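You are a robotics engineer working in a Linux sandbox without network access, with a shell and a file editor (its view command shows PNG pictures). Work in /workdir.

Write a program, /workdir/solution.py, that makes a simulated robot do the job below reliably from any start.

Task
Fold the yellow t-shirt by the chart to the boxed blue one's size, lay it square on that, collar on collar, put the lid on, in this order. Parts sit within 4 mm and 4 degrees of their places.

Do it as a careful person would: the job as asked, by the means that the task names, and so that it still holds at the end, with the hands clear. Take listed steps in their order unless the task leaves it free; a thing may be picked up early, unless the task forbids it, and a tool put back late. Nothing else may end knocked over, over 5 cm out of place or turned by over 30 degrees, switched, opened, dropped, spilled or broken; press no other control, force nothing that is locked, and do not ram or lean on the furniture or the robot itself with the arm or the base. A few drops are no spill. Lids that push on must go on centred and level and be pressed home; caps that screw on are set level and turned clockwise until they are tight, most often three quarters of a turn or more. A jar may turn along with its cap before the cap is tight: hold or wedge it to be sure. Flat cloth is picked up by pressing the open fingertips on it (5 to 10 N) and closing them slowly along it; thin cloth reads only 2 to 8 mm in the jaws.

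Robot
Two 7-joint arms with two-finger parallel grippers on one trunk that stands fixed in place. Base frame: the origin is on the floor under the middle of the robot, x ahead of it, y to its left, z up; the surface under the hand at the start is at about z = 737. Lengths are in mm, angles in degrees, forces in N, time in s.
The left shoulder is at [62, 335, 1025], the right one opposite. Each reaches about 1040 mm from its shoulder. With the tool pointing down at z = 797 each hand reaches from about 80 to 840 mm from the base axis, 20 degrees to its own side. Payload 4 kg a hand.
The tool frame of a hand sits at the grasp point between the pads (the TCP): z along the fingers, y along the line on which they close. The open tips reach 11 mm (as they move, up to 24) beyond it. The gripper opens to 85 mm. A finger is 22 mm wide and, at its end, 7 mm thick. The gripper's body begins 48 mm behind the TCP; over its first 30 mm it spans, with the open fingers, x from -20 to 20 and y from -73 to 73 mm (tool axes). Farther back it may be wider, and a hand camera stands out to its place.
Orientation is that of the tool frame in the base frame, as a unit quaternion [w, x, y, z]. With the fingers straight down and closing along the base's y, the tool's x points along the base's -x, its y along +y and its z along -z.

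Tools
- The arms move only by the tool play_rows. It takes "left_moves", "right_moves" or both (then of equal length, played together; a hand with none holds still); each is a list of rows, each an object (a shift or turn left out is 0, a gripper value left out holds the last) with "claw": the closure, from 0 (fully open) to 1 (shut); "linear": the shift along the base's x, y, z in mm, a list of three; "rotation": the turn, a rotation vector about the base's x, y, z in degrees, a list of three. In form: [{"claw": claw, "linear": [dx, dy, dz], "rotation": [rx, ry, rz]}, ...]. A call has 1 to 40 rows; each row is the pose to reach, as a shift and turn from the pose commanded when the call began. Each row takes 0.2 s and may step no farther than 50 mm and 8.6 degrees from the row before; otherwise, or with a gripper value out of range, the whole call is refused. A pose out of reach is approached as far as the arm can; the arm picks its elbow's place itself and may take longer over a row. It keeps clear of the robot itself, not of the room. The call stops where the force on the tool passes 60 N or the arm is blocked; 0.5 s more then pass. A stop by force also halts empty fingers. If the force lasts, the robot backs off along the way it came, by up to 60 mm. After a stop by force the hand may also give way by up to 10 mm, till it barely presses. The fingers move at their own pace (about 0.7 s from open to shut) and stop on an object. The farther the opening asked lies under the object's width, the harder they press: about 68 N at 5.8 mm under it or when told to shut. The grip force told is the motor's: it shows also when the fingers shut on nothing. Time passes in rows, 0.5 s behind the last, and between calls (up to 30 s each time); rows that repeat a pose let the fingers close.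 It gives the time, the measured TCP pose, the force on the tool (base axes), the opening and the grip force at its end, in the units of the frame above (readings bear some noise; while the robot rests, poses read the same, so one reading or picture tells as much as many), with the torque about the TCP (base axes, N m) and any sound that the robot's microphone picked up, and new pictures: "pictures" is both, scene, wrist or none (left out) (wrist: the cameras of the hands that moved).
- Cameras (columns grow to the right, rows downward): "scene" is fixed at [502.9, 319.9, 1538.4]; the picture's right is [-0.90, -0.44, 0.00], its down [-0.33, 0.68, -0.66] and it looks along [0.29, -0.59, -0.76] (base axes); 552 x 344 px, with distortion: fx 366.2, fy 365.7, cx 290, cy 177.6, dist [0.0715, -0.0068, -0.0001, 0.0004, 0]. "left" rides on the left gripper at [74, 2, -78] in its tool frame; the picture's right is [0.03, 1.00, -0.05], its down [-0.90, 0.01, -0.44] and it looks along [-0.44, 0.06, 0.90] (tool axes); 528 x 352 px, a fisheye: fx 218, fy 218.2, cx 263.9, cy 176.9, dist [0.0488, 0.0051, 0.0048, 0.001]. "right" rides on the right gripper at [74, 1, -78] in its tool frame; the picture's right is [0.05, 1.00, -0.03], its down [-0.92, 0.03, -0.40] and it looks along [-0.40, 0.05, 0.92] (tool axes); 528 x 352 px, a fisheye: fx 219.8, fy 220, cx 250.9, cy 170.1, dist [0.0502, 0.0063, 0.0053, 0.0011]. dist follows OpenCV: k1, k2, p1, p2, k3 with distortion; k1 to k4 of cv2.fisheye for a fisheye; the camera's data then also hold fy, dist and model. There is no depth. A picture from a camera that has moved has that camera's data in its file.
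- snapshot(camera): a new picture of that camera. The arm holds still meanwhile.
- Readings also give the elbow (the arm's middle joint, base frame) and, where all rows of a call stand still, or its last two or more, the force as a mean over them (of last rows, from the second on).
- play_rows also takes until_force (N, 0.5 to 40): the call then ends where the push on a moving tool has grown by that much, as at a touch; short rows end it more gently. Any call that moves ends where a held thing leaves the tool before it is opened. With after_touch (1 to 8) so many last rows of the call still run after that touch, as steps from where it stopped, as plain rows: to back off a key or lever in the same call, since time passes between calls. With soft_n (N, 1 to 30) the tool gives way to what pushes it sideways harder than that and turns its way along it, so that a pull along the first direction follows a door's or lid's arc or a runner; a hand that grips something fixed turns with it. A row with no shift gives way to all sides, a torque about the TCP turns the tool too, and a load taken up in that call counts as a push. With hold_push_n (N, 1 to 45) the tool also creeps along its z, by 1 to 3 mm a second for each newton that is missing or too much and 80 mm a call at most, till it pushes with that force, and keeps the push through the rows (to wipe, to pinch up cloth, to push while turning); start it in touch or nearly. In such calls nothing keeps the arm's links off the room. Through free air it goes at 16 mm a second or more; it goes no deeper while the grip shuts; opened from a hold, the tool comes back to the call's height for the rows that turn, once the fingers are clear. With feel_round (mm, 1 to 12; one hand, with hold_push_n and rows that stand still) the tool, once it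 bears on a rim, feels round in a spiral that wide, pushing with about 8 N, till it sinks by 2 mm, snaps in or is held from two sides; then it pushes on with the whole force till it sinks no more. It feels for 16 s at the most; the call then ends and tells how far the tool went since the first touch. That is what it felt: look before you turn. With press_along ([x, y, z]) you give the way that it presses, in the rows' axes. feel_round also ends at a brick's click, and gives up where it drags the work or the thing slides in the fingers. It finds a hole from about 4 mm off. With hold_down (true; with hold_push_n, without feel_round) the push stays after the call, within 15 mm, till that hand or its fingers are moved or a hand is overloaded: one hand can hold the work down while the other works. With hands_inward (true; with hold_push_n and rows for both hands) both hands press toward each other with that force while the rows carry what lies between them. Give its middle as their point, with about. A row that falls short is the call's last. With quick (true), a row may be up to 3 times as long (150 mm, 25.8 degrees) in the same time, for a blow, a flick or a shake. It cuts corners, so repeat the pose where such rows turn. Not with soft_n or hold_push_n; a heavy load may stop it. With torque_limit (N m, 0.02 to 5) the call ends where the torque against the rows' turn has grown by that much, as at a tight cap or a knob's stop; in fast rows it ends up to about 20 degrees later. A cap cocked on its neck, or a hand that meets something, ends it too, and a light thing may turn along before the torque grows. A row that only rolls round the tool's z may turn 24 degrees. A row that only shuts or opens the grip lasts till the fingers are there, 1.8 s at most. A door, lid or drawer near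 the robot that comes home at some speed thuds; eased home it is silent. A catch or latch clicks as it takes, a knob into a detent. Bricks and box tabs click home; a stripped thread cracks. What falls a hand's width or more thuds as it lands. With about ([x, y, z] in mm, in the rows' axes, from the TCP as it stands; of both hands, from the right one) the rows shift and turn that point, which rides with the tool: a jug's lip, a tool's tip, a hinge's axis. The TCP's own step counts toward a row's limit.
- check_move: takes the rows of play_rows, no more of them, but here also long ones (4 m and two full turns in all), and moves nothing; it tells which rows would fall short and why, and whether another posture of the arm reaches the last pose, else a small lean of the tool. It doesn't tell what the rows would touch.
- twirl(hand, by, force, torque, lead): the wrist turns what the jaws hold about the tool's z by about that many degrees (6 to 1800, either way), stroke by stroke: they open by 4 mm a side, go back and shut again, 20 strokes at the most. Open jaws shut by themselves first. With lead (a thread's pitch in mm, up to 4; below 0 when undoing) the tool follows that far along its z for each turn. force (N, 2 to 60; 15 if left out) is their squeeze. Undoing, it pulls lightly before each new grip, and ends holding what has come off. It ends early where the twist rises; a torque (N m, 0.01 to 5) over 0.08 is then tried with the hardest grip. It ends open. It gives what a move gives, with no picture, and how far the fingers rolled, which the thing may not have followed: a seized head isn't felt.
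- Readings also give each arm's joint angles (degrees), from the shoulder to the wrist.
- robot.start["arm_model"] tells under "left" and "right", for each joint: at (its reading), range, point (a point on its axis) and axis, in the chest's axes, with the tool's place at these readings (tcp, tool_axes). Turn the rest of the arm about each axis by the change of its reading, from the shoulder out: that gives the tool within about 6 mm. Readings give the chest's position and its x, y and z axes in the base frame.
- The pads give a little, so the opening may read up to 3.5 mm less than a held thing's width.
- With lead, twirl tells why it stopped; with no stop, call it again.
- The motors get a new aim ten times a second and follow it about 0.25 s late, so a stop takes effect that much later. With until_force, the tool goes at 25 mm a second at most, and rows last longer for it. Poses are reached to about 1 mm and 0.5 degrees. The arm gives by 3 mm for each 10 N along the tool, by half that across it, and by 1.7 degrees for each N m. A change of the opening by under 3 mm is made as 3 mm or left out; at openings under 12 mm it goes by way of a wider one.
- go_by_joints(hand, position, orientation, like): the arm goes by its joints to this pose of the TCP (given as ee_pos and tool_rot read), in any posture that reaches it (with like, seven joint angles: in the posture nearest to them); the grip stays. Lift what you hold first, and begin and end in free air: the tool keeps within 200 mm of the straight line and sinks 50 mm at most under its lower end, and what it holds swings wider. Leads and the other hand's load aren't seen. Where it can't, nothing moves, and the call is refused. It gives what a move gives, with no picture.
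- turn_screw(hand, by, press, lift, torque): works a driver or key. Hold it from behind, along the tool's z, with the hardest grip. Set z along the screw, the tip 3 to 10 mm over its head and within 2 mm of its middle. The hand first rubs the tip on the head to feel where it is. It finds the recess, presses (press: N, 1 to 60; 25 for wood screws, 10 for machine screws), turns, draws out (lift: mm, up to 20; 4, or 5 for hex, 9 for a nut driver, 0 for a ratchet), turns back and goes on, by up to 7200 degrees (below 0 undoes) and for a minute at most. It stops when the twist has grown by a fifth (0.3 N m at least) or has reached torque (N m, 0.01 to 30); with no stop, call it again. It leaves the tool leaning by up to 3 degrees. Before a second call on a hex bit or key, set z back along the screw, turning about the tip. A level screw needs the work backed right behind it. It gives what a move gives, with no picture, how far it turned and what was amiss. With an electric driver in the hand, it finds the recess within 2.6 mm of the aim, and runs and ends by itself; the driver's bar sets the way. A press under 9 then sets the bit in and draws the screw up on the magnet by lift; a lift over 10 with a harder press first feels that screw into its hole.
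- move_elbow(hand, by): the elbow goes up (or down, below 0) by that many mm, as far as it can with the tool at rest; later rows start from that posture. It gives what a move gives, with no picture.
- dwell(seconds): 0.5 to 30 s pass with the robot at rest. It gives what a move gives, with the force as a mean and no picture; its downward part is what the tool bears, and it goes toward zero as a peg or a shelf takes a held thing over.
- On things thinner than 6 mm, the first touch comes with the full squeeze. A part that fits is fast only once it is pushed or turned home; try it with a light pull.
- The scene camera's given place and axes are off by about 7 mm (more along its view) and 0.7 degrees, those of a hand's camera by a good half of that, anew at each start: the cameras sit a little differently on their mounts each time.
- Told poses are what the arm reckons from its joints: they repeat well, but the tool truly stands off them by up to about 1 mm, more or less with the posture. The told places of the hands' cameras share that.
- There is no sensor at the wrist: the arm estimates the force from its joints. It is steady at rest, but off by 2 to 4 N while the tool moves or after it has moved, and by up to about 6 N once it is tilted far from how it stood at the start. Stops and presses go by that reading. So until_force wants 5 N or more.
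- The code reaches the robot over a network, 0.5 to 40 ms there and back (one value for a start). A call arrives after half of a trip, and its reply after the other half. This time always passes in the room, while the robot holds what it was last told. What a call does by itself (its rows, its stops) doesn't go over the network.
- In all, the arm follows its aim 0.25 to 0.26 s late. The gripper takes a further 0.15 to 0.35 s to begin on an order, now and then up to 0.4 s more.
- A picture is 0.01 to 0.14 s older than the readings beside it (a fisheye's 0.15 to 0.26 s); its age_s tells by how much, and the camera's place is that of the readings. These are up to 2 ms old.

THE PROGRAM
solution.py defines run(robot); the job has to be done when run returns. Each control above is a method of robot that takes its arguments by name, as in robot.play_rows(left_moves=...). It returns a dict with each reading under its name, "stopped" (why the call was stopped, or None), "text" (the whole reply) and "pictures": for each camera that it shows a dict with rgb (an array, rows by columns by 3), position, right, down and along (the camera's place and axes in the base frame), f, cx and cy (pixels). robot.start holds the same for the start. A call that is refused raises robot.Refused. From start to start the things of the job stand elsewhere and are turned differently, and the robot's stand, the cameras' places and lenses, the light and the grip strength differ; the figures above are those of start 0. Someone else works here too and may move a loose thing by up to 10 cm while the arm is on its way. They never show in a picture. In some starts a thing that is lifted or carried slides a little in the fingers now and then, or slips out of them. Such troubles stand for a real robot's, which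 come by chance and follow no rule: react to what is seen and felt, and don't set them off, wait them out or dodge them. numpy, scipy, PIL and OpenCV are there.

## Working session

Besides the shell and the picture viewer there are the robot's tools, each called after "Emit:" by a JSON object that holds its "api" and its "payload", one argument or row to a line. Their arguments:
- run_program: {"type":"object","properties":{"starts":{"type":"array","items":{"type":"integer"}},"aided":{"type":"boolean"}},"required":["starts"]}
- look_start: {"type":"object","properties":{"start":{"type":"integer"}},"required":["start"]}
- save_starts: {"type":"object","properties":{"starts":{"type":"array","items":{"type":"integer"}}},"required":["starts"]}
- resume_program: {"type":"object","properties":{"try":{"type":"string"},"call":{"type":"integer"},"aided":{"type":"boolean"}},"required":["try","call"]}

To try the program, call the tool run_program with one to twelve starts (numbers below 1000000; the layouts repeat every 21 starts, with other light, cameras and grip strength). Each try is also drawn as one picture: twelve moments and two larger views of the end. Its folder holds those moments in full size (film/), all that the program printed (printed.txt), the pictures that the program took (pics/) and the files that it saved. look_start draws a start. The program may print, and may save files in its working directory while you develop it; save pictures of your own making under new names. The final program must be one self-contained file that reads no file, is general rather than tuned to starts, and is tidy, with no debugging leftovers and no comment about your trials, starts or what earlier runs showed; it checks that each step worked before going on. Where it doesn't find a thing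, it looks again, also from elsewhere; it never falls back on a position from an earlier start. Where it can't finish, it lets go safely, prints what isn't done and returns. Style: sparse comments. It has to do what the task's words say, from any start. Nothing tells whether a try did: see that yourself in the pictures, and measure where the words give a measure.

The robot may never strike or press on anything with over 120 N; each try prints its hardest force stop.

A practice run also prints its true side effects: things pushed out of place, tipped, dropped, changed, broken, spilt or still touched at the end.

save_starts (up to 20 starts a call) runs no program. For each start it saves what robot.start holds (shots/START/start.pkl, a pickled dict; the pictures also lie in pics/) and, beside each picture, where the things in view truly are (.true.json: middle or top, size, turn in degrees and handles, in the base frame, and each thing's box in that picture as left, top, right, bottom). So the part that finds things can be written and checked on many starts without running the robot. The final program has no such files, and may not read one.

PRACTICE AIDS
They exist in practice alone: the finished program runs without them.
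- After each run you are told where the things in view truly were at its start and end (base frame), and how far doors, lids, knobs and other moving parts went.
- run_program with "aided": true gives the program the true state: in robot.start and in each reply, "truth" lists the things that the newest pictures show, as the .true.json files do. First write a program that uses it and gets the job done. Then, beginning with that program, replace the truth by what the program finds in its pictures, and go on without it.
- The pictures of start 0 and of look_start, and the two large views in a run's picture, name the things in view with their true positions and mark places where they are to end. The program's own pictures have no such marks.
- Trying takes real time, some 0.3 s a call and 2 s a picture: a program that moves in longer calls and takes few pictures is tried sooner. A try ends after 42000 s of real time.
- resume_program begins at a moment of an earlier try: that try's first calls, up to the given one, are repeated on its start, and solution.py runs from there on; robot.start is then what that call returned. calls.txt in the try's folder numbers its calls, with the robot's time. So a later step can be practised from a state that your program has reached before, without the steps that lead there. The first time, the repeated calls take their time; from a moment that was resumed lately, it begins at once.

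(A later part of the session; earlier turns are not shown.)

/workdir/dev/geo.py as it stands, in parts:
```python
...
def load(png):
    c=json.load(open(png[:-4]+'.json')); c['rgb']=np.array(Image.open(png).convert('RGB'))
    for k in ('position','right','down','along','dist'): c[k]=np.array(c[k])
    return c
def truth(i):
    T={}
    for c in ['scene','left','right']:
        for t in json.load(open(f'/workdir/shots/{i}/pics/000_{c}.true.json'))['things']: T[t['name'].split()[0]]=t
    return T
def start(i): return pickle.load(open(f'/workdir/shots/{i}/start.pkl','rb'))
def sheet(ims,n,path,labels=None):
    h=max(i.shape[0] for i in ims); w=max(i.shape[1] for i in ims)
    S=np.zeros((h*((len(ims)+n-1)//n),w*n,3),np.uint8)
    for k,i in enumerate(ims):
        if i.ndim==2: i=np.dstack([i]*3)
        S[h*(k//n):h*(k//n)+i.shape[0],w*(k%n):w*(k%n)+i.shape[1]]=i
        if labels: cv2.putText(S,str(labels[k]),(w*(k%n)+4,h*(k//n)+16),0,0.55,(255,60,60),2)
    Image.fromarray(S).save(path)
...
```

View /workdir/tmp/a.png

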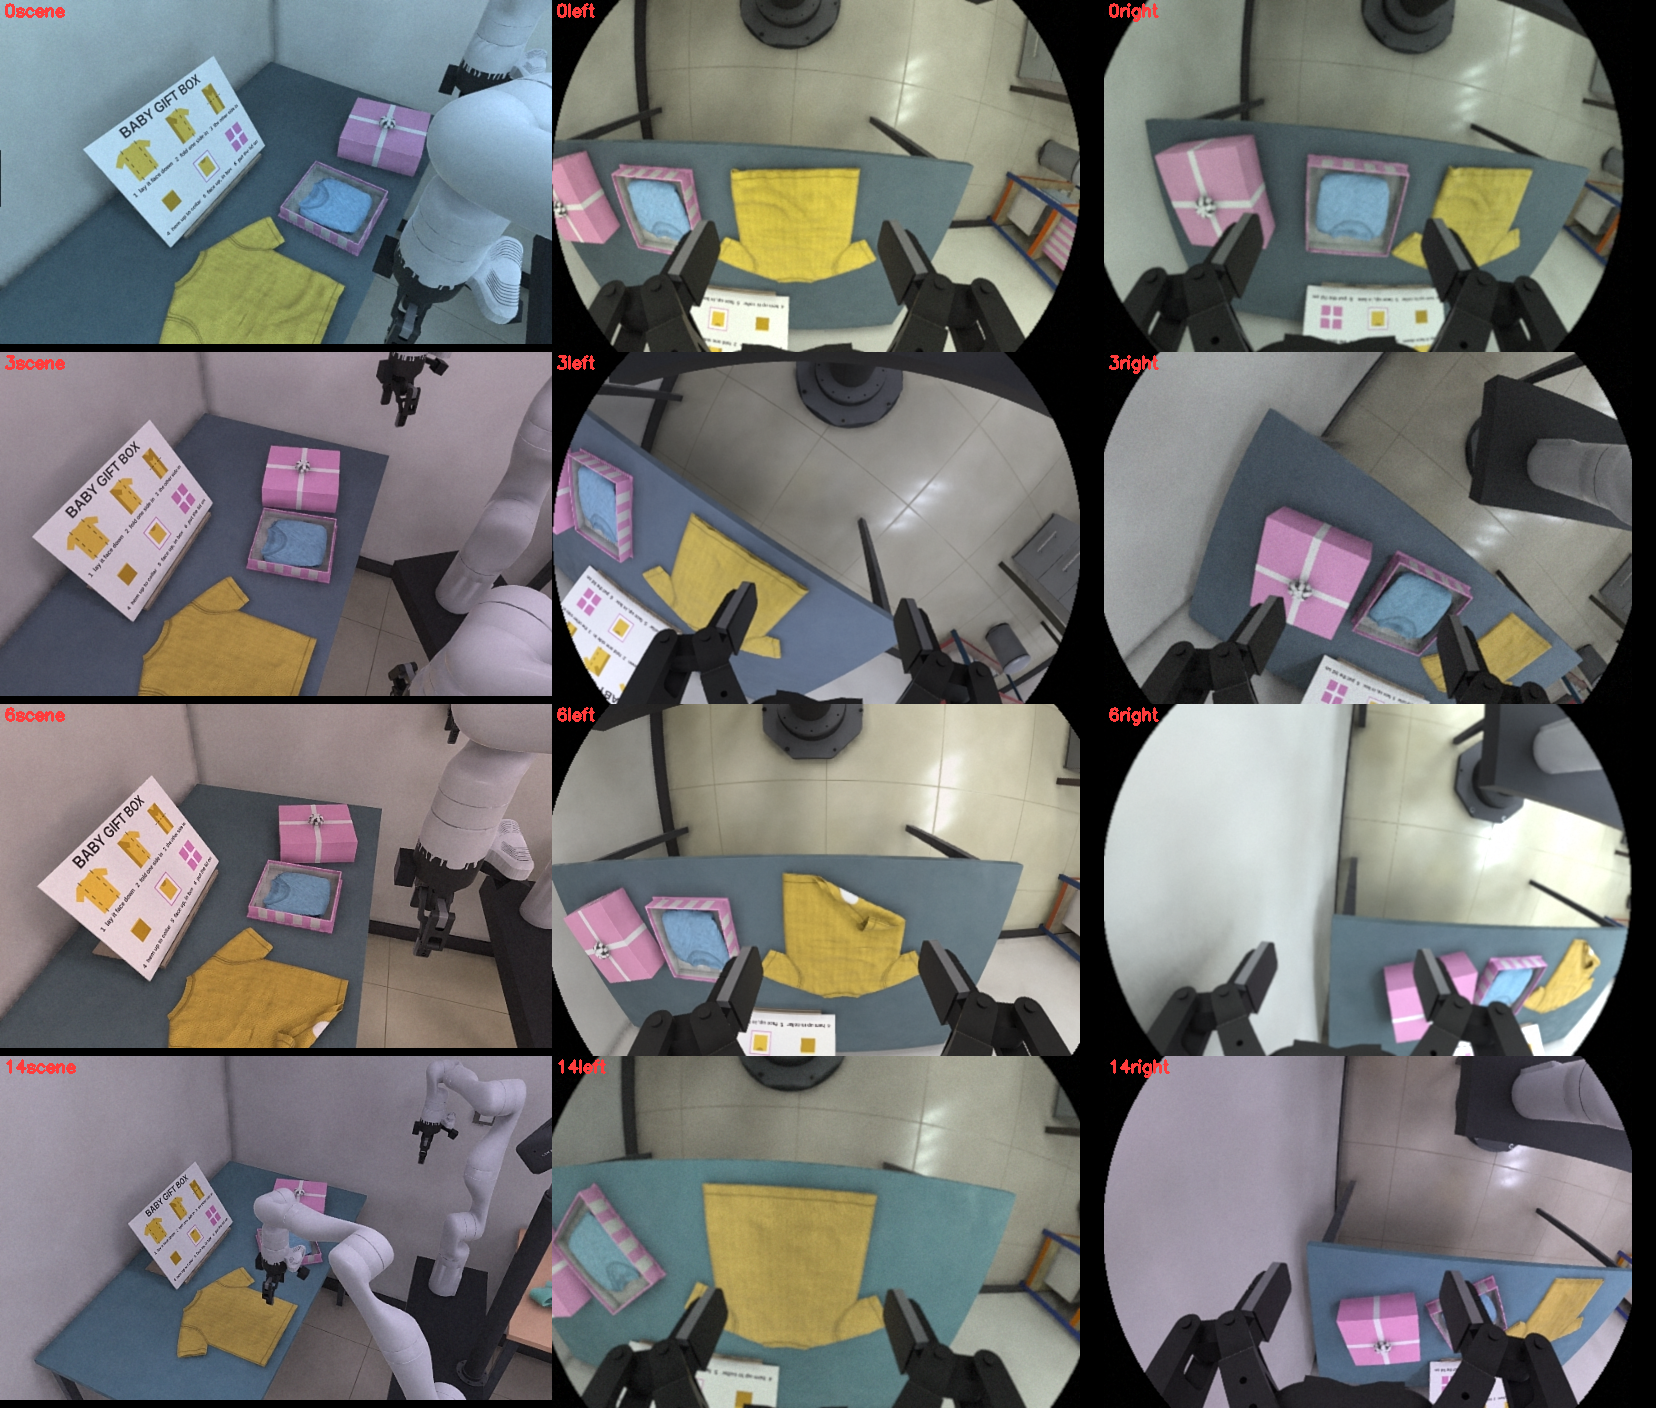

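```bash
cd /workdir; python3 - <<'E'
import sys; sys.path.insert(0,'dev')
from geo import *
ims=[];lab=[]
for r in ('013_start1','013_start7','013_start10'):
    fs=sorted(glob.glob(f'runs/{r}/pics/*right.png'))
    for f in (fs[3],fs[4],fs[9]):
        ims.append(load(f)['rgb']);lab.append(r+f[-13:])
sheet(ims,3,'tmp/a.png',lab)
E
```

```text
(no output)
```

View /workdir/tmp/a.png

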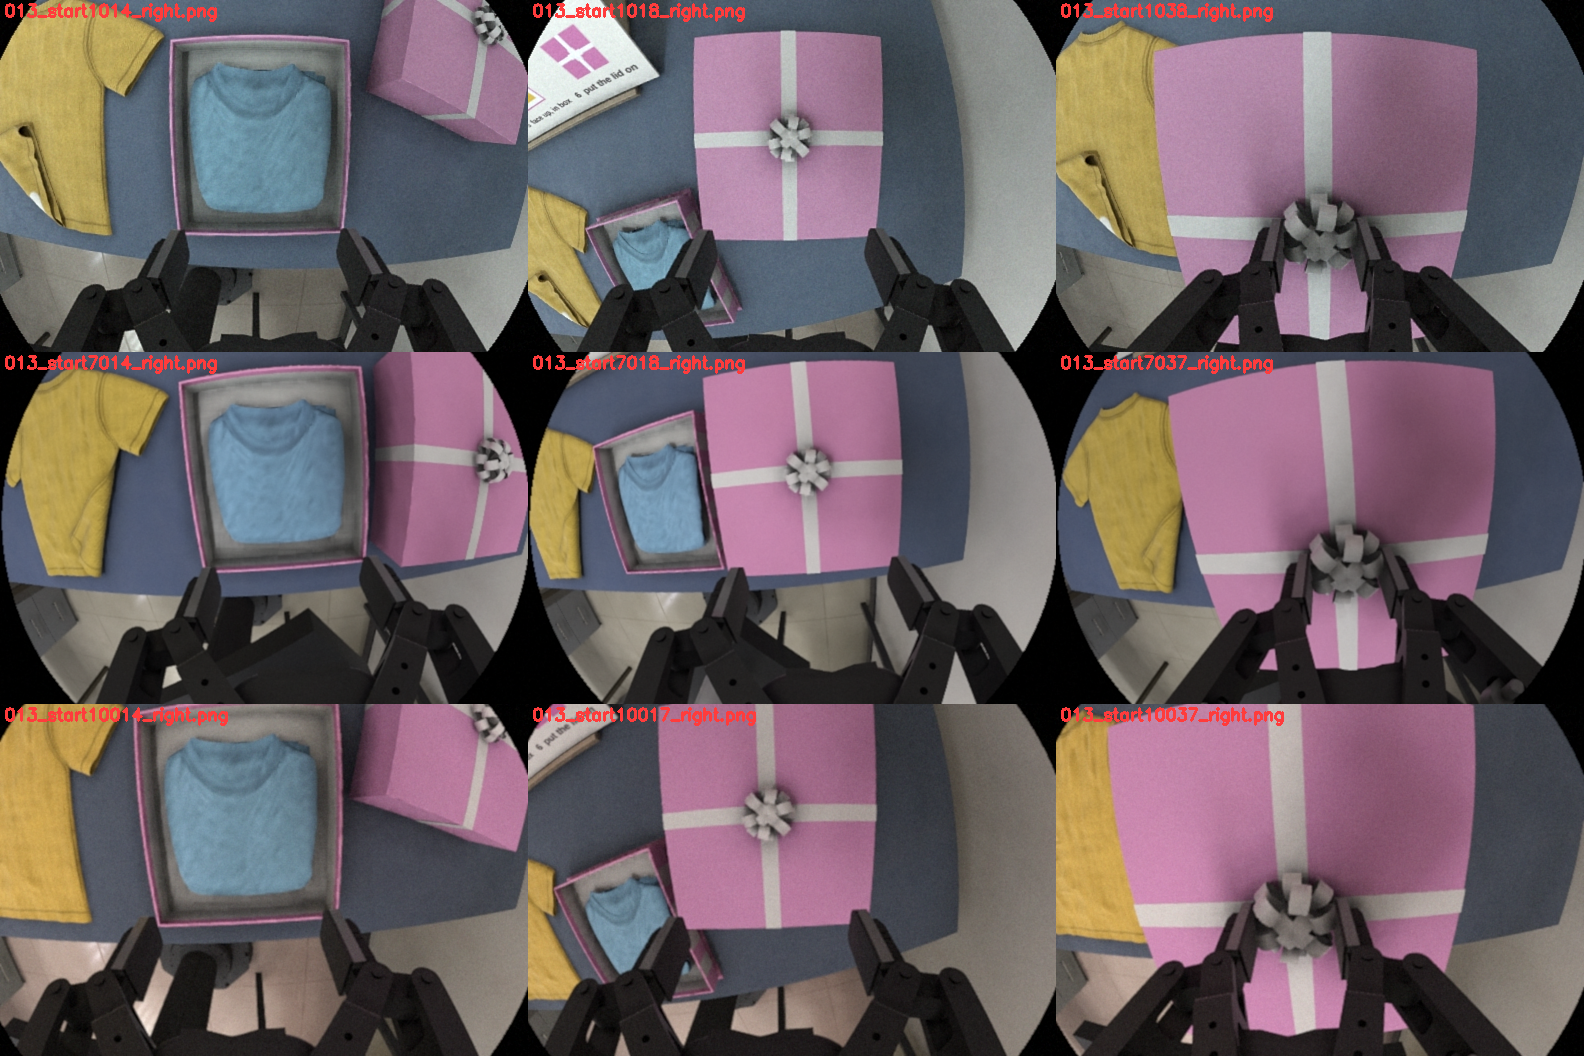

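```bash
mkdir -p /workdir/src && cd /workdir/src && cat > a_base.py <<'E'
"""Fold the yellow t-shirt, lay it on the blue one in the gift box and put the lid on."""
import cv2
import numpy as np
from scipy import ndimage
from scipy.optimize import least_squares
from scipy.spatial import cKDTree
from scipy.spatial.transform import Rotation as Rot

UP = np.array([0.0, 0.0, 1.0])
SIDE = {"left": 1, "right": -1}
OTHER = {"left": "right", "right": "left"}
SHOULDER = {hand: np.array([60.0, 330.0 * s, 1025.0]) for hand, s in SIDE.items()}
UPPER_ARM, FOREARM, WRIST_TO_TIP, WRIST_REACH = 421.0, 314.0, 334.0, 712.0
ROUGH_TABLE_Z = 737.0


class Trouble(Exception):
    """A step that could not be done."""


# ---------------------------------------------------------------- geometry

def unit(v):
    return np.asarray(v, float) / np.linalg.norm(v)


def heading(yaw):
    return np.array([np.cos(np.radians(yaw)), np.sin(np.radians(yaw)), 0.0])


def azimuth(v):
    return np.degrees(np.arctan2(v[1], v[0]))


def wrap(angle, period=360.0):
    return (angle + period / 2) % period - period / 2


def at(p, z):
    return np.array([p[0], p[1], z], float)


class Frame:
    """A place on a level plane, with u along its yaw and v to the left of that."""

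    def __init__(self, origin, yaw=0.0):
        self.origin, self.yaw = np.array(origin, float), float(yaw)
        self.u, self.v = heading(yaw), heading(yaw + 90)

    def __call__(self, u=0.0, v=0.0, height=0.0):
        return self.origin + np.multiply.outer(u, self.u) + np.multiply.outer(v, self.v) + height * UP

    def local(self, p):
        return np.stack([(p - self.origin) @ self.u, (p - self.origin) @ self.v], -1)

    def moved(self, u=0.0, v=0.0, turn=0.0, height=0.0):
        return Frame(self(u, v, height), self.yaw + turn)

    def near(self, other, shift, turn):
        return np.linalg.norm(self.local(other.origin)) < shift and abs(wrap(self.yaw - other.yaw, 180)) < turn


def tool(yaw, pitch=0.0, roll=0.0):
    """Fingers down, camera toward yaw; pitch swings the tips toward yaw, roll toward yaw + 90."""
    angles = np.stack(np.broadcast_arrays(yaw, roll, -pitch), -1)
    return Rot.from_euler("ZXY", angles, degrees=True) * Rot.from_euler("x", 180, degrees=True)


def tip_reach(opening):
    return np.sqrt(57.0 ** 2 - (opening / 2 - 6) ** 2) - 32.7


def tips_at(p, R, opening=0.0):
    """TCP pose that puts the middle of the fingertips at p."""
    return p - R.apply([0, 0, tip_reach(opening)]), R


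def tips_on(p, R, opening=0.0):
    """TCP pose that puts the fingertips over p with their lowest edge at its height."""
    x, y, _ = R.as_matrix().T
    return tips_at(p + (11 * abs(x[2]) + (opening / 2 + 7) * abs(y[2])) * UP, R, opening)


# ---------------------------------------------------------------- arms

def arm_balls(hand, tip, R):
    """Balls that cover the arm for each tool rotation in R, and the wrist's distance from the shoulder."""
    x, _, z = R.as_matrix().transpose(2, 0, 1)
    wrist = tip - WRIST_TO_TIP * z
    span = np.linalg.norm(wrist - SHOULDER[hand], axis=1, keepdims=True)
    line = (wrist - SHOULDER[hand]) / span
    along = np.minimum((span ** 2 + UPPER_ARM ** 2 - FOREARM ** 2) / (2 * span), UPPER_ARM)
    up = UP - line * line[:, 2:]
    up /= np.linalg.norm(up, axis=1, keepdims=True)
    elbow = SHOULDER[hand] + along * line + np.sqrt(UPPER_ARM ** 2 - along ** 2) * up
    parts = ((20, 0, 20), (100, 0, 48), (160, -12, 52), (220, 0, 46), (280, 0, 48), (102, 78, 28), (225, 60, 42))
    balls = [(tip - back * z + out * x, radius) for back, out, radius in parts]
    balls += [(wrist + s * (elbow - wrist), 52) for s in np.linspace(0, 1, 6)]
    return np.stack([c for c, _ in balls], 1), np.array([r for _, r in balls]), span[:, 0]


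def best_tilts(wishes, free_roll=False, rise=50):
    """For hand -> (tip, yaw, pitch, roll): the nearest tilts that are in reach with the arms apart, and their cost."""
    options = {}
    for hand, (tip, yaw, pitch, roll) in wishes.items():
        rolls = range(-40, 41, 8) if free_roll else [roll]
        tilts = np.array([(p, r) for p in range(-32, 57, 4) for r in rolls], float)
        R = tool(yaw, *tilts.T)
        centres, radii, span = arm_balls(hand, tip, R)
        span = np.maximum(span, arm_balls(hand, tip + rise * UP, R)[2])
        cost = (((tilts - (pitch, roll)) / 40) ** 2).sum(1) + (np.maximum(span - WRIST_REACH, 0) / 6) ** 2
        keep = np.argsort(cost)[:120]
        options[hand] = tilts[keep], centres[keep], cost[keep]
        if len(wishes) == 1:
            return {hand: tilts[keep[0]]}, cost.min()
    (tilts_l, balls_l, cost_l), (tilts_r, balls_r, cost_r) = options["left"], options["right"]
    gap = np.linalg.norm(balls_l[:, None, :, None] - balls_r[None, :, None], axis=-1) - radii[:, None] - radii
    cost = cost_l[:, None] + cost_r + (np.maximum(35 - gap.min((2, 3)), 0) / 10) ** 2
    i, j = np.unravel_index(cost.argmin(), cost.shape)
    return {"left": tilts_l[i], "right": tilts_r[j]}, cost[i, j]


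def forward(model, joints):
    R, t, points = np.eye(3), np.zeros(3), []
    for angle, zero, point, axis in zip(joints, model["at"], model["point"], model["axis"]):
        points.append(R @ point + t)
        turn = cv2.Rodrigues(np.radians(angle - zero) * np.array(axis))[0]
        R, t = R @ turn, t + R @ (point - turn @ point)
    return R @ model["tcp"] + t, R @ np.array(model["tool_axes"]).T, points


class Arms:
    """Moves the hands through absolute poses and keeps the latest readings."""

    def __init__(self, robot):
        self.robot, self.now = robot, dict(robot.start)
        self.aim = {hand: self.pose(hand) for hand in SIDE}

    def call(self, name, **args):
        reply = getattr(self.robot, name)(**args)
        self.now.update(reply)
        return reply

    def pose(self, hand):
        return np.array(self.now[hand + "_ee_pos"], float), Rot.from_quat(np.roll(self.now[hand + "_tool_rot"], -1))

    def opening(self, hand):
        return self.now[hand + "_opening"]

    def push(self, hand):
        return self.now[hand + "_ft_force"][2]

    def move(self, paths, step=45.0, **options):
        """paths: hand -> [(position, rotation[, opening])], played together; None keeps the value before.

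        Returns why the move stopped early, or None."""
        rows = {hand: [self.aim[hand]] for hand in paths}
        for k in range(max(map(len, paths.values()))):
            legs = {}
            for hand, path in paths.items():
                (p0, R0), (p, R, *grip) = rows[hand][-1][:2], path[min(k, len(path) - 1)]
                shift = np.zeros(3) if p is None else p - p0
                turn = np.zeros(3) if R is None else (R * R0.inv()).as_rotvec(degrees=True)
                legs[hand] = p0, R0, shift, turn, grip
            count = max(max(np.linalg.norm(leg[2]) / step, np.linalg.norm(leg[3]) / 8) for leg in legs.values())
            for s in np.linspace(0, 1, int(count) + 2)[1:]:
                for hand, (p0, R0, shift, turn, grip) in legs.items():
                    rows[hand].append((p0 + s * shift, Rot.from_rotvec(s * turn, degrees=True) * R0, *grip))
        stopped = None
        for first in range(0, max(map(len, rows.values())) - 1, 40):
            parts = {hand: rows[hand][first:first + 41] for hand in paths}
            moves = {hand + "_moves": [self.row(part[0], *pose) for pose in part[1:]] for hand, part in parts.items()}
            stopped = self.call("play_rows", **moves, **options)["stopped"]
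            self.aim.update({hand: part[-1][:2] for hand, part in parts.items()})
            if not stopped and any(np.linalg.norm(self.pose(hand)[0] - self.aim[hand][0]) > 12 for hand in paths):
                stopped = "a hand fell short"
            if stopped:
                self.aim.update({hand: self.pose(hand) for hand in paths})
                break
        return stopped

    @staticmethod
    def row(start, p, R, opening=None):
        row = {"linear": (p - start[0]).tolist(), "rotation": (R * start[1].inv()).as_rotvec(degrees=True).tolist()}
        if opening is not None:
            row["claw"] = float(np.clip(1 - opening / 85, 0, 1))
        return row

    def swing(self, hand, p, yaw):
        """Path to p with the camera toward yaw, turning the way that unwinds the wrist."""
        p0, R0 = self.aim[hand]
        wound = azimuth(p0 - SHOULDER[hand]) - SIDE[hand] * self.now[hand + "_joint angles"][6]
        yaw0 = wound + wrap(azimuth(R0.apply([0, 1, 0])) + 90 - wound)
        return [(p0 + s * (p - p0), tool(yaw0 + s * (yaw - yaw0))) for s in (1 / 3, 2 / 3, 1)]

    def go_elbow_up(self, hand, p, R):
        model, chest = self.robot.start["arm_model"][hand], np.array(self.now["chest position"])
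        line = unit(p - R.apply([0, 0, WRIST_TO_TIP - tip_reach(0)]) - SHOULDER[hand])
        normal = Rot.from_rotvec(-SIDE[hand] * np.radians(10) * line).apply(unit(np.cross(UP, line)))

        def error(joints):
            tcp, axes, points = forward(model, joints)
            return np.r_[tcp + chest - p, 100 * (axes - R.as_matrix()).ravel(), 0.3 * (points[3] - points[1]) @ normal]

        bounds = [-175, -126, -175, 2, -175, 0, -270], [175, 126, 175, 145, 175, 117, 270]
        fits = [least_squares(error, [-SIDE[hand] * azimuth(line), 45, 0, 80, 0, 60, roll], bounds=bounds, max_nfev=60)
                for roll in (-90, 90)]
        like = wrap(min(fits, key=lambda fit: fit.cost).x)
        self.call("go_by_joints", hand=hand, position=p.tolist(), orientation=np.roll(R.as_quat(), 1).tolist(),
                  like=like.tolist())
        self.aim[hand] = self.pose(hand)

    def pictures(self, *cameras):
        self.call("dwell", seconds=0.5)
        return [self.picture(camera, self.call("snapshot", camera=camera)) for camera in cameras]

    def picture(self, camera, reply):
        gripper = (*self.pose(camera), self.opening(camera)) if camera in SIDE else None
        return Picture(reply["pictures"][camera], gripper)


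E
cat > b_see.py <<'E'
# ---------------------------------------------------------------- pictures

class Picture:
    """A camera's picture and data; `clear` marks the pixels that its own gripper does not hide."""

    def __init__(self, data, gripper=None):
        self.data, self.rgb = data, np.asarray(data["rgb"], np.float32)
        self.position = np.array(data["position"], float)
        self.axes = np.array([data["right"], data["down"], data["along"]], float)
        self.clear = np.ones(self.rgb.shape[:2], np.uint8)
        if gripper:
            self.hide(*gripper)

    def hide(self, p, R, opening):
        rows, columns = np.indices(self.clear.shape)
        self.clear[np.hypot(rows - self.data["cy"], columns - self.data["cx"]) > 0.48 * self.clear.shape[1]] = 0
        gap = opening / 2
        blocks = ((14, gap - 4, gap + 12, -20, tip_reach(opening) + 3), (20, gap - 4, gap + 26, -40, -18),
                  (22, 0, 70, -70, -52))
        for half_x, y0, y1, z0, z1 in blocks:
            block = np.mgrid[-half_x:half_x:4j, y0:y1:4j, z0:z1:4j].reshape(3, -1).T
            for side in (1, -1):
                outline = cv2.convexHull(self.project(p + R.apply(block * (1, side, 1))).astype(np.int32))
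                cv2.fillConvexPoly(self.clear, outline, 0)

    def project(self, points):
        x, y, z = np.moveaxis((points - self.position) @ self.axes.T, -1, 0)
        k = self.data["dist"]
        if self.data["model"] == "fisheye":
            r = np.hypot(x, y) + 1e-9
            angle = np.arctan2(r, z)
            scale = angle * np.polyval([*k[::-1], 1], angle ** 2) / r
            x, y = x * scale, y * scale
        else:
            x, y = x / np.maximum(z, 1), y / np.maximum(z, 1)
            r2 = np.minimum(x * x + y * y, 4)
            scale = 1 + r2 * (k[0] + r2 * (k[1] + r2 * k[4]))
            x, y = (x * scale + 2 * k[2] * x * y + k[3] * (r2 + 2 * x * x),
                    y * scale + 2 * k[3] * x * y + k[2] * (r2 + 2 * y * y))
        return np.stack([self.data["f"] * x + self.data["cx"], self.data["fy"] * y + self.data["cy"]], -1)

    def colours(self, points):
        return Colours(self, points)


class Colours:
    """What a picture shows at a 2D array of points, as log colour ratios."""

    def __init__(self, picture, points):
        pixels = np.clip(picture.project(points), -9, 9999).astype(np.float32)
        self.seen = cv2.remap(picture.clear, pixels, None, cv2.INTER_NEAREST) > 0
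        self.rgb = cv2.remap(picture.rgb, pixels, None, cv2.INTER_LINEAR, borderMode=cv2.BORDER_REPLICATE)
        r, g, b = np.moveaxis(np.log(self.rgb + 10), -1, 0)
        self.light, self.blueness, self.pinkness = g, b - r, r + b - 2 * g
        self.yellow = self.seen & (np.minimum(r, g) - b > 0.3) & (r - g < 0.45)
        self.pink = self.seen & (b - g > 0.05) & (r - g > 0.17)


class TopView(Colours):
    """A picture redrawn as seen from above on a frame's plane; rows go along u, columns along v."""

    def __init__(self, picture, frame, radius, res):
        self.frame, self.res = frame, res
        steps = np.arange(-(radius // res), radius // res + 1) * res
        self.u, self.v = np.meshgrid(steps, steps, indexing="ij")
        self.points = frame(self.u, self.v)
        super().__init__(picture, self.points)

    def signed(self, mask):
        return (2.0 * mask - 1) * self.seen

    def depth(self, mask):
        return ndimage.distance_transform_edt(mask) * self.res

    def blob(self, mask):
        """The largest patch of the mask, without holes."""
        labels, count = ndimage.label(ndimage.binary_opening(ndimage.binary_closing(mask, iterations=2), iterations=2))
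        if not count:
            return labels > 0
        return ndimage.binary_fill_holes(labels == 1 + np.bincount(labels.ravel())[1:].argmax())

    def match(self, image, shape, yaws):
        """Where the pattern shape(u, v) best fits the image; and the fit, 1 at best."""
        best = -np.inf, None
        for yaw in yaws:
            kernel = shape(*np.moveaxis(Frame(self.frame.origin, yaw).local(self.points), -1, 0)).astype(np.float32)
            margin = min(min(i.min(), len(kernel) - 1 - i.max()) for i in np.nonzero(kernel))
            kernel = kernel[margin:len(kernel) - margin, margin:len(kernel) - margin] / kernel[kernel > 0].sum()
            score = cv2.filter2D(image.astype(np.float32), -1, kernel, borderType=cv2.BORDER_CONSTANT)
            if score.max() > best[0]:
                best = score.max(), Frame(self.points.reshape(-1, 3)[score.argmax()], yaw)
        return best[::-1]


# Half of a flat t-shirt's outline, from the middle of the hem: hem corner, armpit, cuff, cuff, shoulder, collar.
HALF_SHIRT = np.array([(0, 140), (213, 140), (196, 179), (272, 226), (334, 120), (371, 47)], float)
SHIRT = np.vstack([HALF_SHIRT, (360, 0), HALF_SHIRT[::-1] * (1, -1)])
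SHIRT_MIDDLE = 185.0


def along_outline(corners, step=2.0):
    sides = zip(corners, np.roll(corners, -1, 0))
    return np.vstack([np.linspace(a, b, int(np.linalg.norm(b - a) / step) + 1, endpoint=False) for a, b in sides])


def inside(corners, u, v):
    result = np.zeros(np.shape(u), bool)
    for (u0, v0), (u1, v1) in zip(corners, np.roll(corners, -1, 0)):
        if v0 != v1:
            result ^= ((v0 > v) != (v1 > v)) & (u < u0 + (v - v0) * (u1 - u0) / (v1 - v0))
    return result


class Cloth:
    """The yellow cloth as one picture shows it."""

    def __init__(self, picture, frame, radius=380):
        self.picture = picture
        self.view = view = TopView(picture, frame, radius, 2.0)
        self.mask = view.blob(view.yellow)
        self.area = self.mask.sum() * view.res ** 2
        border = self.mask & ~ndimage.binary_erosion(self.mask)
        in_sight = border & ndimage.binary_erosion(view.seen, iterations=2)
        self.whole = in_sight.sum() / max(border.sum(), 1)
        self.points, self.outline = view.points[self.mask], view.points[in_sight]

    def fit_shirt(self):
        """The frame at the hem's middle and the scale of the flat shirt that fits most of the outline."""
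        view = TopView(self.picture, self.view.frame, 420, 7.0)
        middle, _ = view.match(view.signed(view.yellow), lambda u, v: inside(SHIRT, u + SHIRT_MIDDLE, v),
                               range(-180, 180, 6))
        rough, model = middle.moved(-SHIRT_MIDDLE), cKDTree(along_outline(SHIRT, 1.0))

        def error(x):
            return np.r_[model.query(rough.moved(*x[:3]).local(self.outline) / (1 + x[3] / 100))[0], [x[3] / 4] * 60]

        x = np.zeros(4)
        for spread in (8, 4, 2):
            x = least_squares(error, x, loss="cauchy", f_scale=spread, x_scale=10, max_nfev=40).x
        return rough.moved(*x[:3]), 1 + x[3] / 100


E
cat > c_job.py <<'E'
# ---------------------------------------------------------------- the job

class Job:
    def __init__(self, robot):
        self.arms = arms = Arms(robot)
        self.table = ROUGH_TABLE_Z
        self.first = [arms.picture(camera, robot.start) for camera in robot.start["pictures"]]
        self.mount = {}
        for hand in SIDE:
            picture, (p, R) = arms.picture(hand, robot.start), arms.pose(hand)
            eye, along = R.inv().apply([picture.position - p, picture.axes[2]])
            top = np.arctan2(along[0], along[2]) + 0.96 * picture.data["cy"] / picture.data["fy"]
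            tips = np.arctan2(11 - eye[0], 11 - eye[2])
            self.mount[hand] = eye, np.degrees(top + tips) / 2, (top - tips) / 2

    def rest(self, hand):
        return np.array([430, 370 * SIDE[hand], self.table + 260]), tool(0)

    def view_pose(self, hand, frame, radius):
        """Pose from which the camera sees that far round the frame's origin, from as near above it as it gets."""
        eye, middle, spread = self.mount[hand]
        height = min(radius / np.tan(spread), self.table + 410 - frame.origin[2])
        for back in range(0, 500, 10):
            p = frame(height=height) + back * unit(at(SHOULDER[hand] - frame.origin, 0))
            pitch, roll = -np.degrees(np.arctan(frame.local(p) / height))
            R = tool(frame.yaw, pitch - middle, roll)
            p = p - R.apply(eye)
            if np.linalg.norm(p - R.apply([0, 0, WRIST_TO_TIP - tip_reach(0)]) - SHOULDER[hand]) < WRIST_REACH - 10:
                break
        return p, R

    def look(self, frame, radius, hand=None):
        hand = hand or min(SIDE, key=lambda h: np.linalg.norm(frame.origin - SHOULDER[h]))
        self.arms.move({hand: [(*self.view_pose(hand, frame, radius), 85)], OTHER[hand]: [(*self.rest(OTHER[hand]), 85)]})
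        return self.arms.pictures(hand)[0]

    def spot_yellow(self, pictures):
        views = [TopView(picture, Frame([650, -100, self.table]), 750, 10.0) for picture in pictures]
        votes = ndimage.gaussian_filter(sum(view.yellow.astype(float) for view in views), 8)
        return views[0].points.reshape(-1, 3)[votes.argmax()] if votes.max() > 0.4 else None

    def touch_table(self, p, yaw):
        arms = self.arms
        tilts, _ = best_tilts({"left": (p, yaw, 0, 0)})
        R = tool(yaw, *tilts["left"])
        arms.move({"left": [(*tips_on(p + 150 * UP, R, 36), 36), tips_on(p + 35 * UP, R, 36)], "right": [self.rest("right")]})
        if not arms.move({"left": [tips_on(p - 35 * UP, R, 36)]}, until_force=6):
            raise Trouble("the table was not felt")
        self.table = p[2] + arms.pose("left")[0][2] - tips_on(p, R, 36)[0][2]
        arms.move({"left": [tips_on(p + 150 * UP, R, 36)]})


E
cat > dbg.py <<'E'

# ---- development only
import time as _time, pickle as _pickle, json as _json
_T0 = _time.time(); _LOG = open("log.txt", "w"); TRUTH = {}; _N = [0]
def log(*a):
    print(*a, file=_LOG, flush=True)
_call, _move, _picture = Arms.call, Arms.move, Arms.picture
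def _c(self, name, **k):
    r = _call(self, name, **k); _N[0] += 1
    for t in r.get("truth", []) or []: TRUTH[t["name"].split()[0]] = t
    if name == "snapshot" and r.get("truth"): log(f"#{_N[0]} snap {k}", [t for t in r["truth"] if t["name"].startswith("yellow")])
    return r
def _m(self, paths, step=45.0, **k):
    import sys
    s = _move(self, paths, step, **k); f = sys._getframe(1)
    log(f"#{_N[0]} [{_time.time()-_T0:.0f}s t={self.now['t']:.1f}] {f.f_code.co_name}:{f.f_lineno} stop={s}")
    if s and "force on the tool changed" not in s: log("   TEXT", [l for l in self.now["text"].splitlines() if "row" in l or "reach" in l or "left the" in l])
    for h in paths: log("      ", h, self.pose(h)[0], "F", self.now[h + "_ft_force"], "o", self.opening(h), "q", np.round(self.now[h + "_joint angles"]).astype(int))
    return s
def _p(self, camera, reply):
    gripper = (*self.pose(camera), self.opening(camera)) if camera in SIDE else None
    _pickle.dump((reply["pictures"][camera], gripper, dict(TRUTH)), open(f"p{_N[0]:03d}_{camera}.pkl", "wb"))
    return _picture(self, camera, reply)
Arms.call, Arms.move, Arms.picture = _c, _m, _p
E
cat > t1.py <<'E'

def run(robot):
    for t in robot.start.get("truth", []): TRUTH[t["name"].split()[0]] = t
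    job = Job(robot); arms = job.arms
    p = job.spot_yellow(job.first)
    arms.move({h: arms.swing(h, job.rest(h)[0], 0) for h in SIDE})
    arms.move({h: [(None, tool(-15, 35))] for h in SIDE})
    arms.pictures("left", "right")
    cloth = Cloth(job.look(Frame(p), 250), Frame(p))
    shirt, scale = cloth.fit_shirt()
    job.touch_table(shirt(60, 250), shirt.yaw)
    f = Frame(at(shirt(SHIRT_MIDDLE), job.table + 3), shirt.yaw)
    cloth = Cloth(job.look(f.moved(15), 190), f)
    shirt, scale = cloth.fit_shirt()
    print(job.table, TRUTH["white"]["foot_top_z"], shirt.origin.round(), round(shirt.yaw), round(scale, 3), round(cloth.whole, 2))
    B, L = TRUTH["baby"], TRUTH["white"]
    job.look(Frame(at(B["centre"], job.table + 41), B["yaw"] + 90), 135, "right")
    job.look(Frame(at(L["centre"], job.table + 75), L["yaw"] + 90), 135, "right")
    _json.dump(dict(table=job.table), open("job.json", "w"))
E
cat > mk.sh <<'E'
#!/bin/bash
cd /workdir/src; cat a_base.py b_see.py c_job.py > core.py; cat core.py "$@" > ../solution.py; python3 -m py_compile ../solution.py
E
chmod +x mk.sh; ./mk.sh dbg.py t1.py; cd /workdir; python3 - <<'E'
import sys; sys.path[:0]=['dev','src']
import geo
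from core import *
class R: pass
ims=[]
for i in range(40):
    r=R(); r.start=geo.start(i); j=Job(r)
    p=j.spot_yellow(j.first); T=geo.truth(i)
    print(i,(p-T['yellow']['centre'])[:2].round(), [ (round(m[1]),round(np.degrees(m[2]))) for m in j.mount.values()], np.round(r.start['left_ee_pos']), np.round(r.start['right_ee_pos']))
    if i<9:
        pic=j.arms.picture('left',r.start); im=pic.rgb.copy(); im[...,0][pic.clear==0]+=70; ims.append(im.clip(0,255).astype(np.uint8))
geo.sheet(ims,3,'tmp/a.png')
E
```

```text
0 [-32.   5.] [(-8, 27), (-8, 27)] [ 454.   72. 1056.] [ 461. -288. 1076.]
1 [-2. -2.] [(-11, 26), (-8, 28)] [376.   5. 999.] [ 462. -557. 1043.]
2 [-52.  -2.] [(-5, 31), (-11, 25)] [ 542.   39. 1063.] [ 248. -620. 1078.]
3 [-90.  -1.] [(-9, 30), (-7, 31)] [376. -28. 976.] [ 171. -663. 1075.]
4 [ 23. -18.] [(-9, 29), (-13, 26)] [ 433.  156. 1062.] [ 288. -592. 1020.]
5 [11. 10.] [(-10, 25), (-12, 26)] [534.  94. 975.] [ 468. -417. 1024.]
6 [ 22. -25.] [(-7, 28), (-6, 32)] [ 455.   68. 1076.] [ 325. -720. 1037.]
7 [-31. -43.] [(-10, 26), (-11, 28)] [ 376.  -27. 1086.] [ 206. -781. 1007.]
8 [ -6. -17.] [(-8, 29), (-11, 25)] [ 374.   39. 1042.] [ 539. -436. 1020.]
9 [-33.  -3.] [(-10, 25), (-11, 25)] [ 373.   47. 1054.] [ 416. -469. 1081.]
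10 [-22.   4.] [(-10, 26), (-12, 25)] [538.  80. 998.] [ 264. -609. 1073.]
11 [-11.  11.] [(-9, 27), (-12, 27)] [375. -21. 982.] [ 168. -663. 1054.]
12 [-27.  -5.] [(-5, 32), (-10, 26)] [ 539.   74. 1036.] [ 260. -613. 1071.]
13 [-3. -2.] [(-9, 28), (-13, 26)] [ 454.  -69. 1066.] [ 506. -557. 1016.]
14 [-36.  17.] [(-9, 28), (-11, 27)] [533. 104. 993.] [ 230. -630. 1082.]
15 [ -5. -34.] [(-6, 29), (-12, 25)] [ 453.   80. 1059.] [ 352. -701. 1012.]
16 [-33.  -4.] [(-9, 27), (-7, 29)] [ 542.   -2. 1071.] [ 444. -442. 1084.]
17 [-32.  -2.] [(-10, 26), (-9, 29)] [ 375.  -27. 1045.] [ 444. -501. 1096.]
18 [23. 22.] [(-11, 28), (-9, 29)] [ 376.  -13. 1004.] [ 487. -490. 1032.]
19 [-88.   6.] [(-9, 26), (-13, 25)] [ 376.  -28. 1029.] [  67. -805. 1028.]
20 [-23.  15.] [(-7, 31), (-11, 27)] [ 533. -104. 1002.] [ 206. -781. 1032.]
21 [-32.   5.] [(-9, 27), (-12, 26)] [ 373.   45. 1034.] [ 454. -299. 1082.]
22 [-2. -2.] [(-10, 28), (-10, 25)] [ 375.  -29. 1054.] [ 498. -564. 1027.]
23 [-42.  18.] [(-10, 28), (-11, 26)] [ 374.   36. 1027.] [ 247. -620. 1078.]
24 [-80.  39.] [(-10, 27), (-10, 25)] [376. -16. 993.] [ 208. -782. 1046.]
25 [13.  2.] [(-11, 25), (-8, 30)] [ 511.  184. 1004.] [ 476. -263. 1079.]
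26 [11.  0.] [(-11, 26), (-6, 33)] [ 376.   19. 1057.] [ 572. -402.  991.]
27 [ 12. -25.] [(-8, 27), (-12, 27)] [ 541.   48. 1083.] [ 325. -721.  996.]
28 [-11. -84.] [(-8, 29), (-10, 29)] [ 375.  -28. 1027.] [ 169. -662. 1091.]
29 [-36.   3.] [(-12, 26), (-12, 25)] [ 454.   69. 1044.] [ 475. -418.  990.]
30 [-13.  -3.] [(-11, 27), (-9, 27)] [ 376.    3. 1025.] [ 416. -493. 1096.]
31 [ 28. -36.] [(-7, 30), (-7, 31)] [581.  80. 977.] [ 340. -710. 1014.]
32 [-31.  51.] [(-12, 25), (-10, 28)] [ 374.  -43. 1017.] [ 208. -782.  988.]
33 [-27.  25.] [(-12, 24), (-5, 31)] [532. 113. 996.] [ 479. -257. 1001.]
34 [-3.  8.] [(-10, 26), (-13, 26)] [377.   9. 993.] [ 477. -582. 1024.]
35 [  4. -13.] [(-11, 24), (-9, 27)] [ 374.   40. 1047.] [ 545. -462.  977.]
36 [ -5. -24.] [(-9, 28), (-8, 29)] [ 453.   77. 1065.] [ 352. -701. 1025.]
37 [-3. -4.] [(-11, 24), (-6, 30)] [457.  54. 999.] [ 500. -483. 1052.]
38 [-42.   8.] [(-13, 25), (-8, 29)] [375. -17. 990.] [ 419. -521. 1095.]
39 [13.  1.] [(-8, 28), (-5, 30)] [ 374.  -42. 1038.] [ 476. -583. 1016.]
```

View /workdir/tmp/a.png

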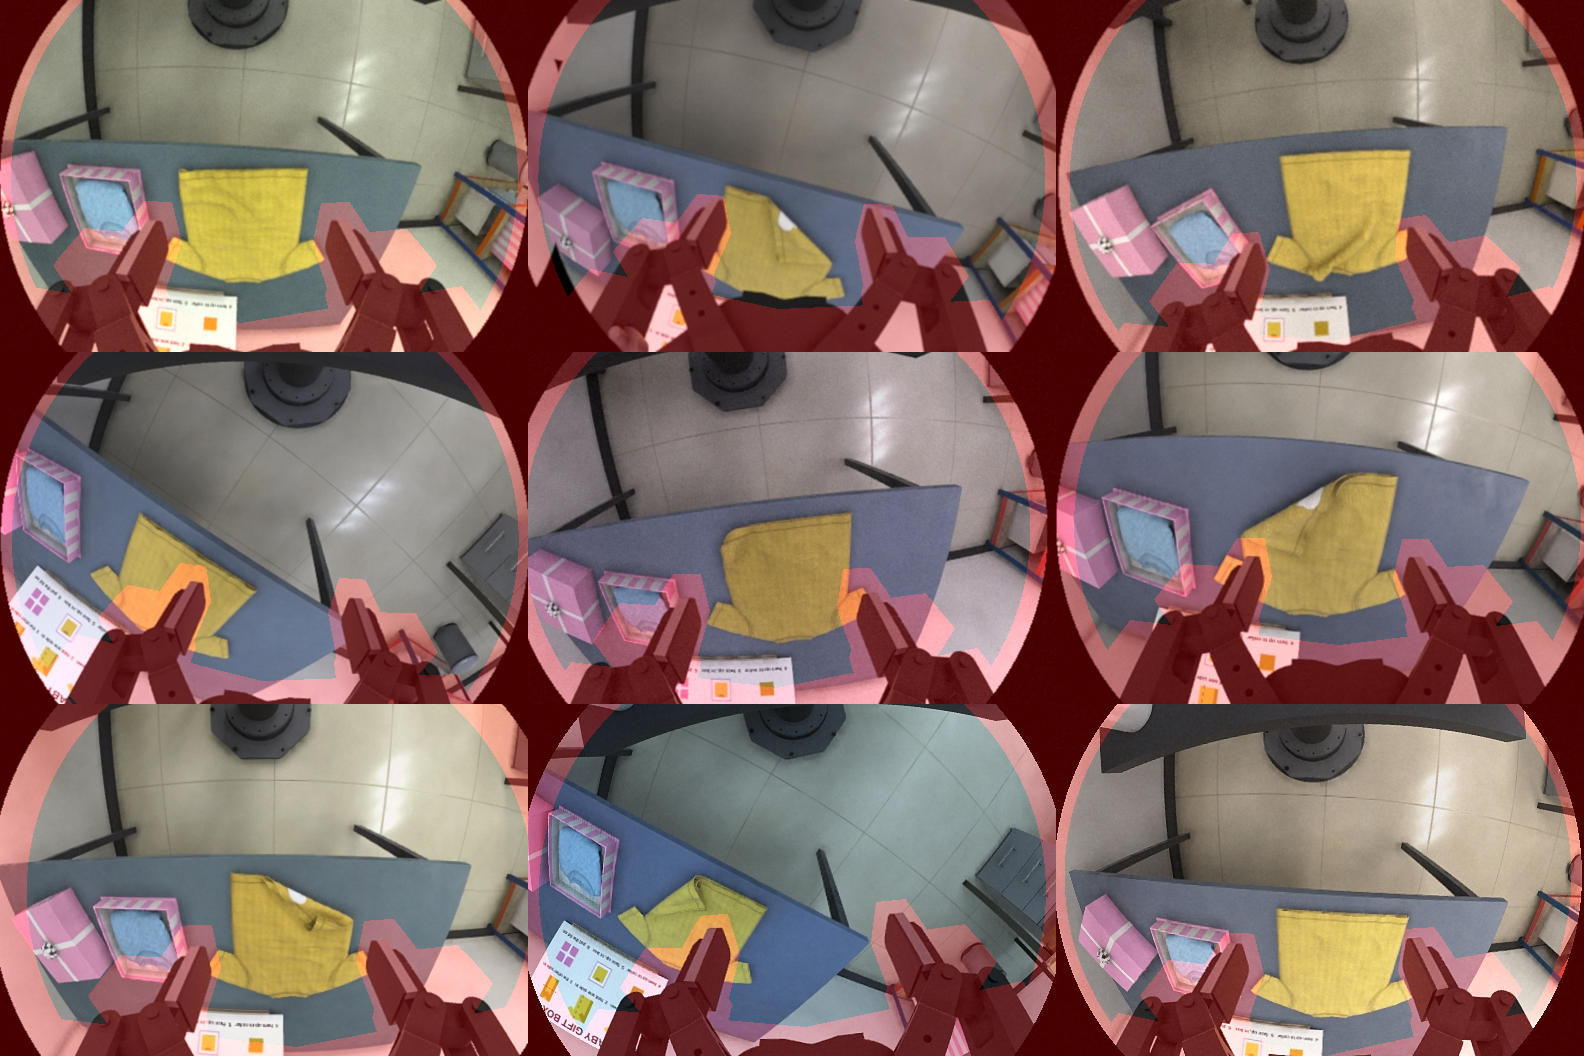

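```bash
cd /workdir/src && python3 - <<'E'
s=open('b_see.py').read()
s=s.replace("""((14, gap - 4, gap + 12, -20, tip_reach(opening) + 3), (20, gap - 4, gap + 26, -40, -18),
                  (22, 0, 70, -70, -52))""","""((13, gap - 4, gap + 10, -24, tip_reach(opening)), (18, gap - 4, gap + 24, -42, -24),
                  (22, 0, 70, -70, -50))""")
s=s.replace("""        self.seen = cv2.remap(picture.clear, pixels, None, cv2.INTER_NEAREST) > 0
        self.rgb = cv2.remap(picture.rgb, pixels, None, cv2.INTER_LINEAR, borderMode=cv2.BORDER_REPLICATE)""","""        self.rgb = cv2.remap(picture.rgb, pixels, None, cv2.INTER_LINEAR)""")
s=s.replace("""        self.yellow = self.seen & (np.minimum(r, g) - b > 0.3) & (r - g < 0.45)
        self.pink = self.seen & (b - g > 0.05) & (r - g > 0.17)
""","""        self.yellow = (np.minimum(r, g) - b > 0.3) & (r - g < 0.45) & (self.rgb[..., 1] > 35)
        self.pink = (b - g > 0.05) & (r - g > 0.17) & (self.rgb[..., 0] > 50)
        self.seen = (cv2.remap(picture.clear, pixels, None, cv2.INTER_NEAREST) > 0) | self.yellow | self.pink
""")
open('b_see.py','w').write(s)
E
./mk.sh dbg.py t1.py
```

```text
(no output)
```

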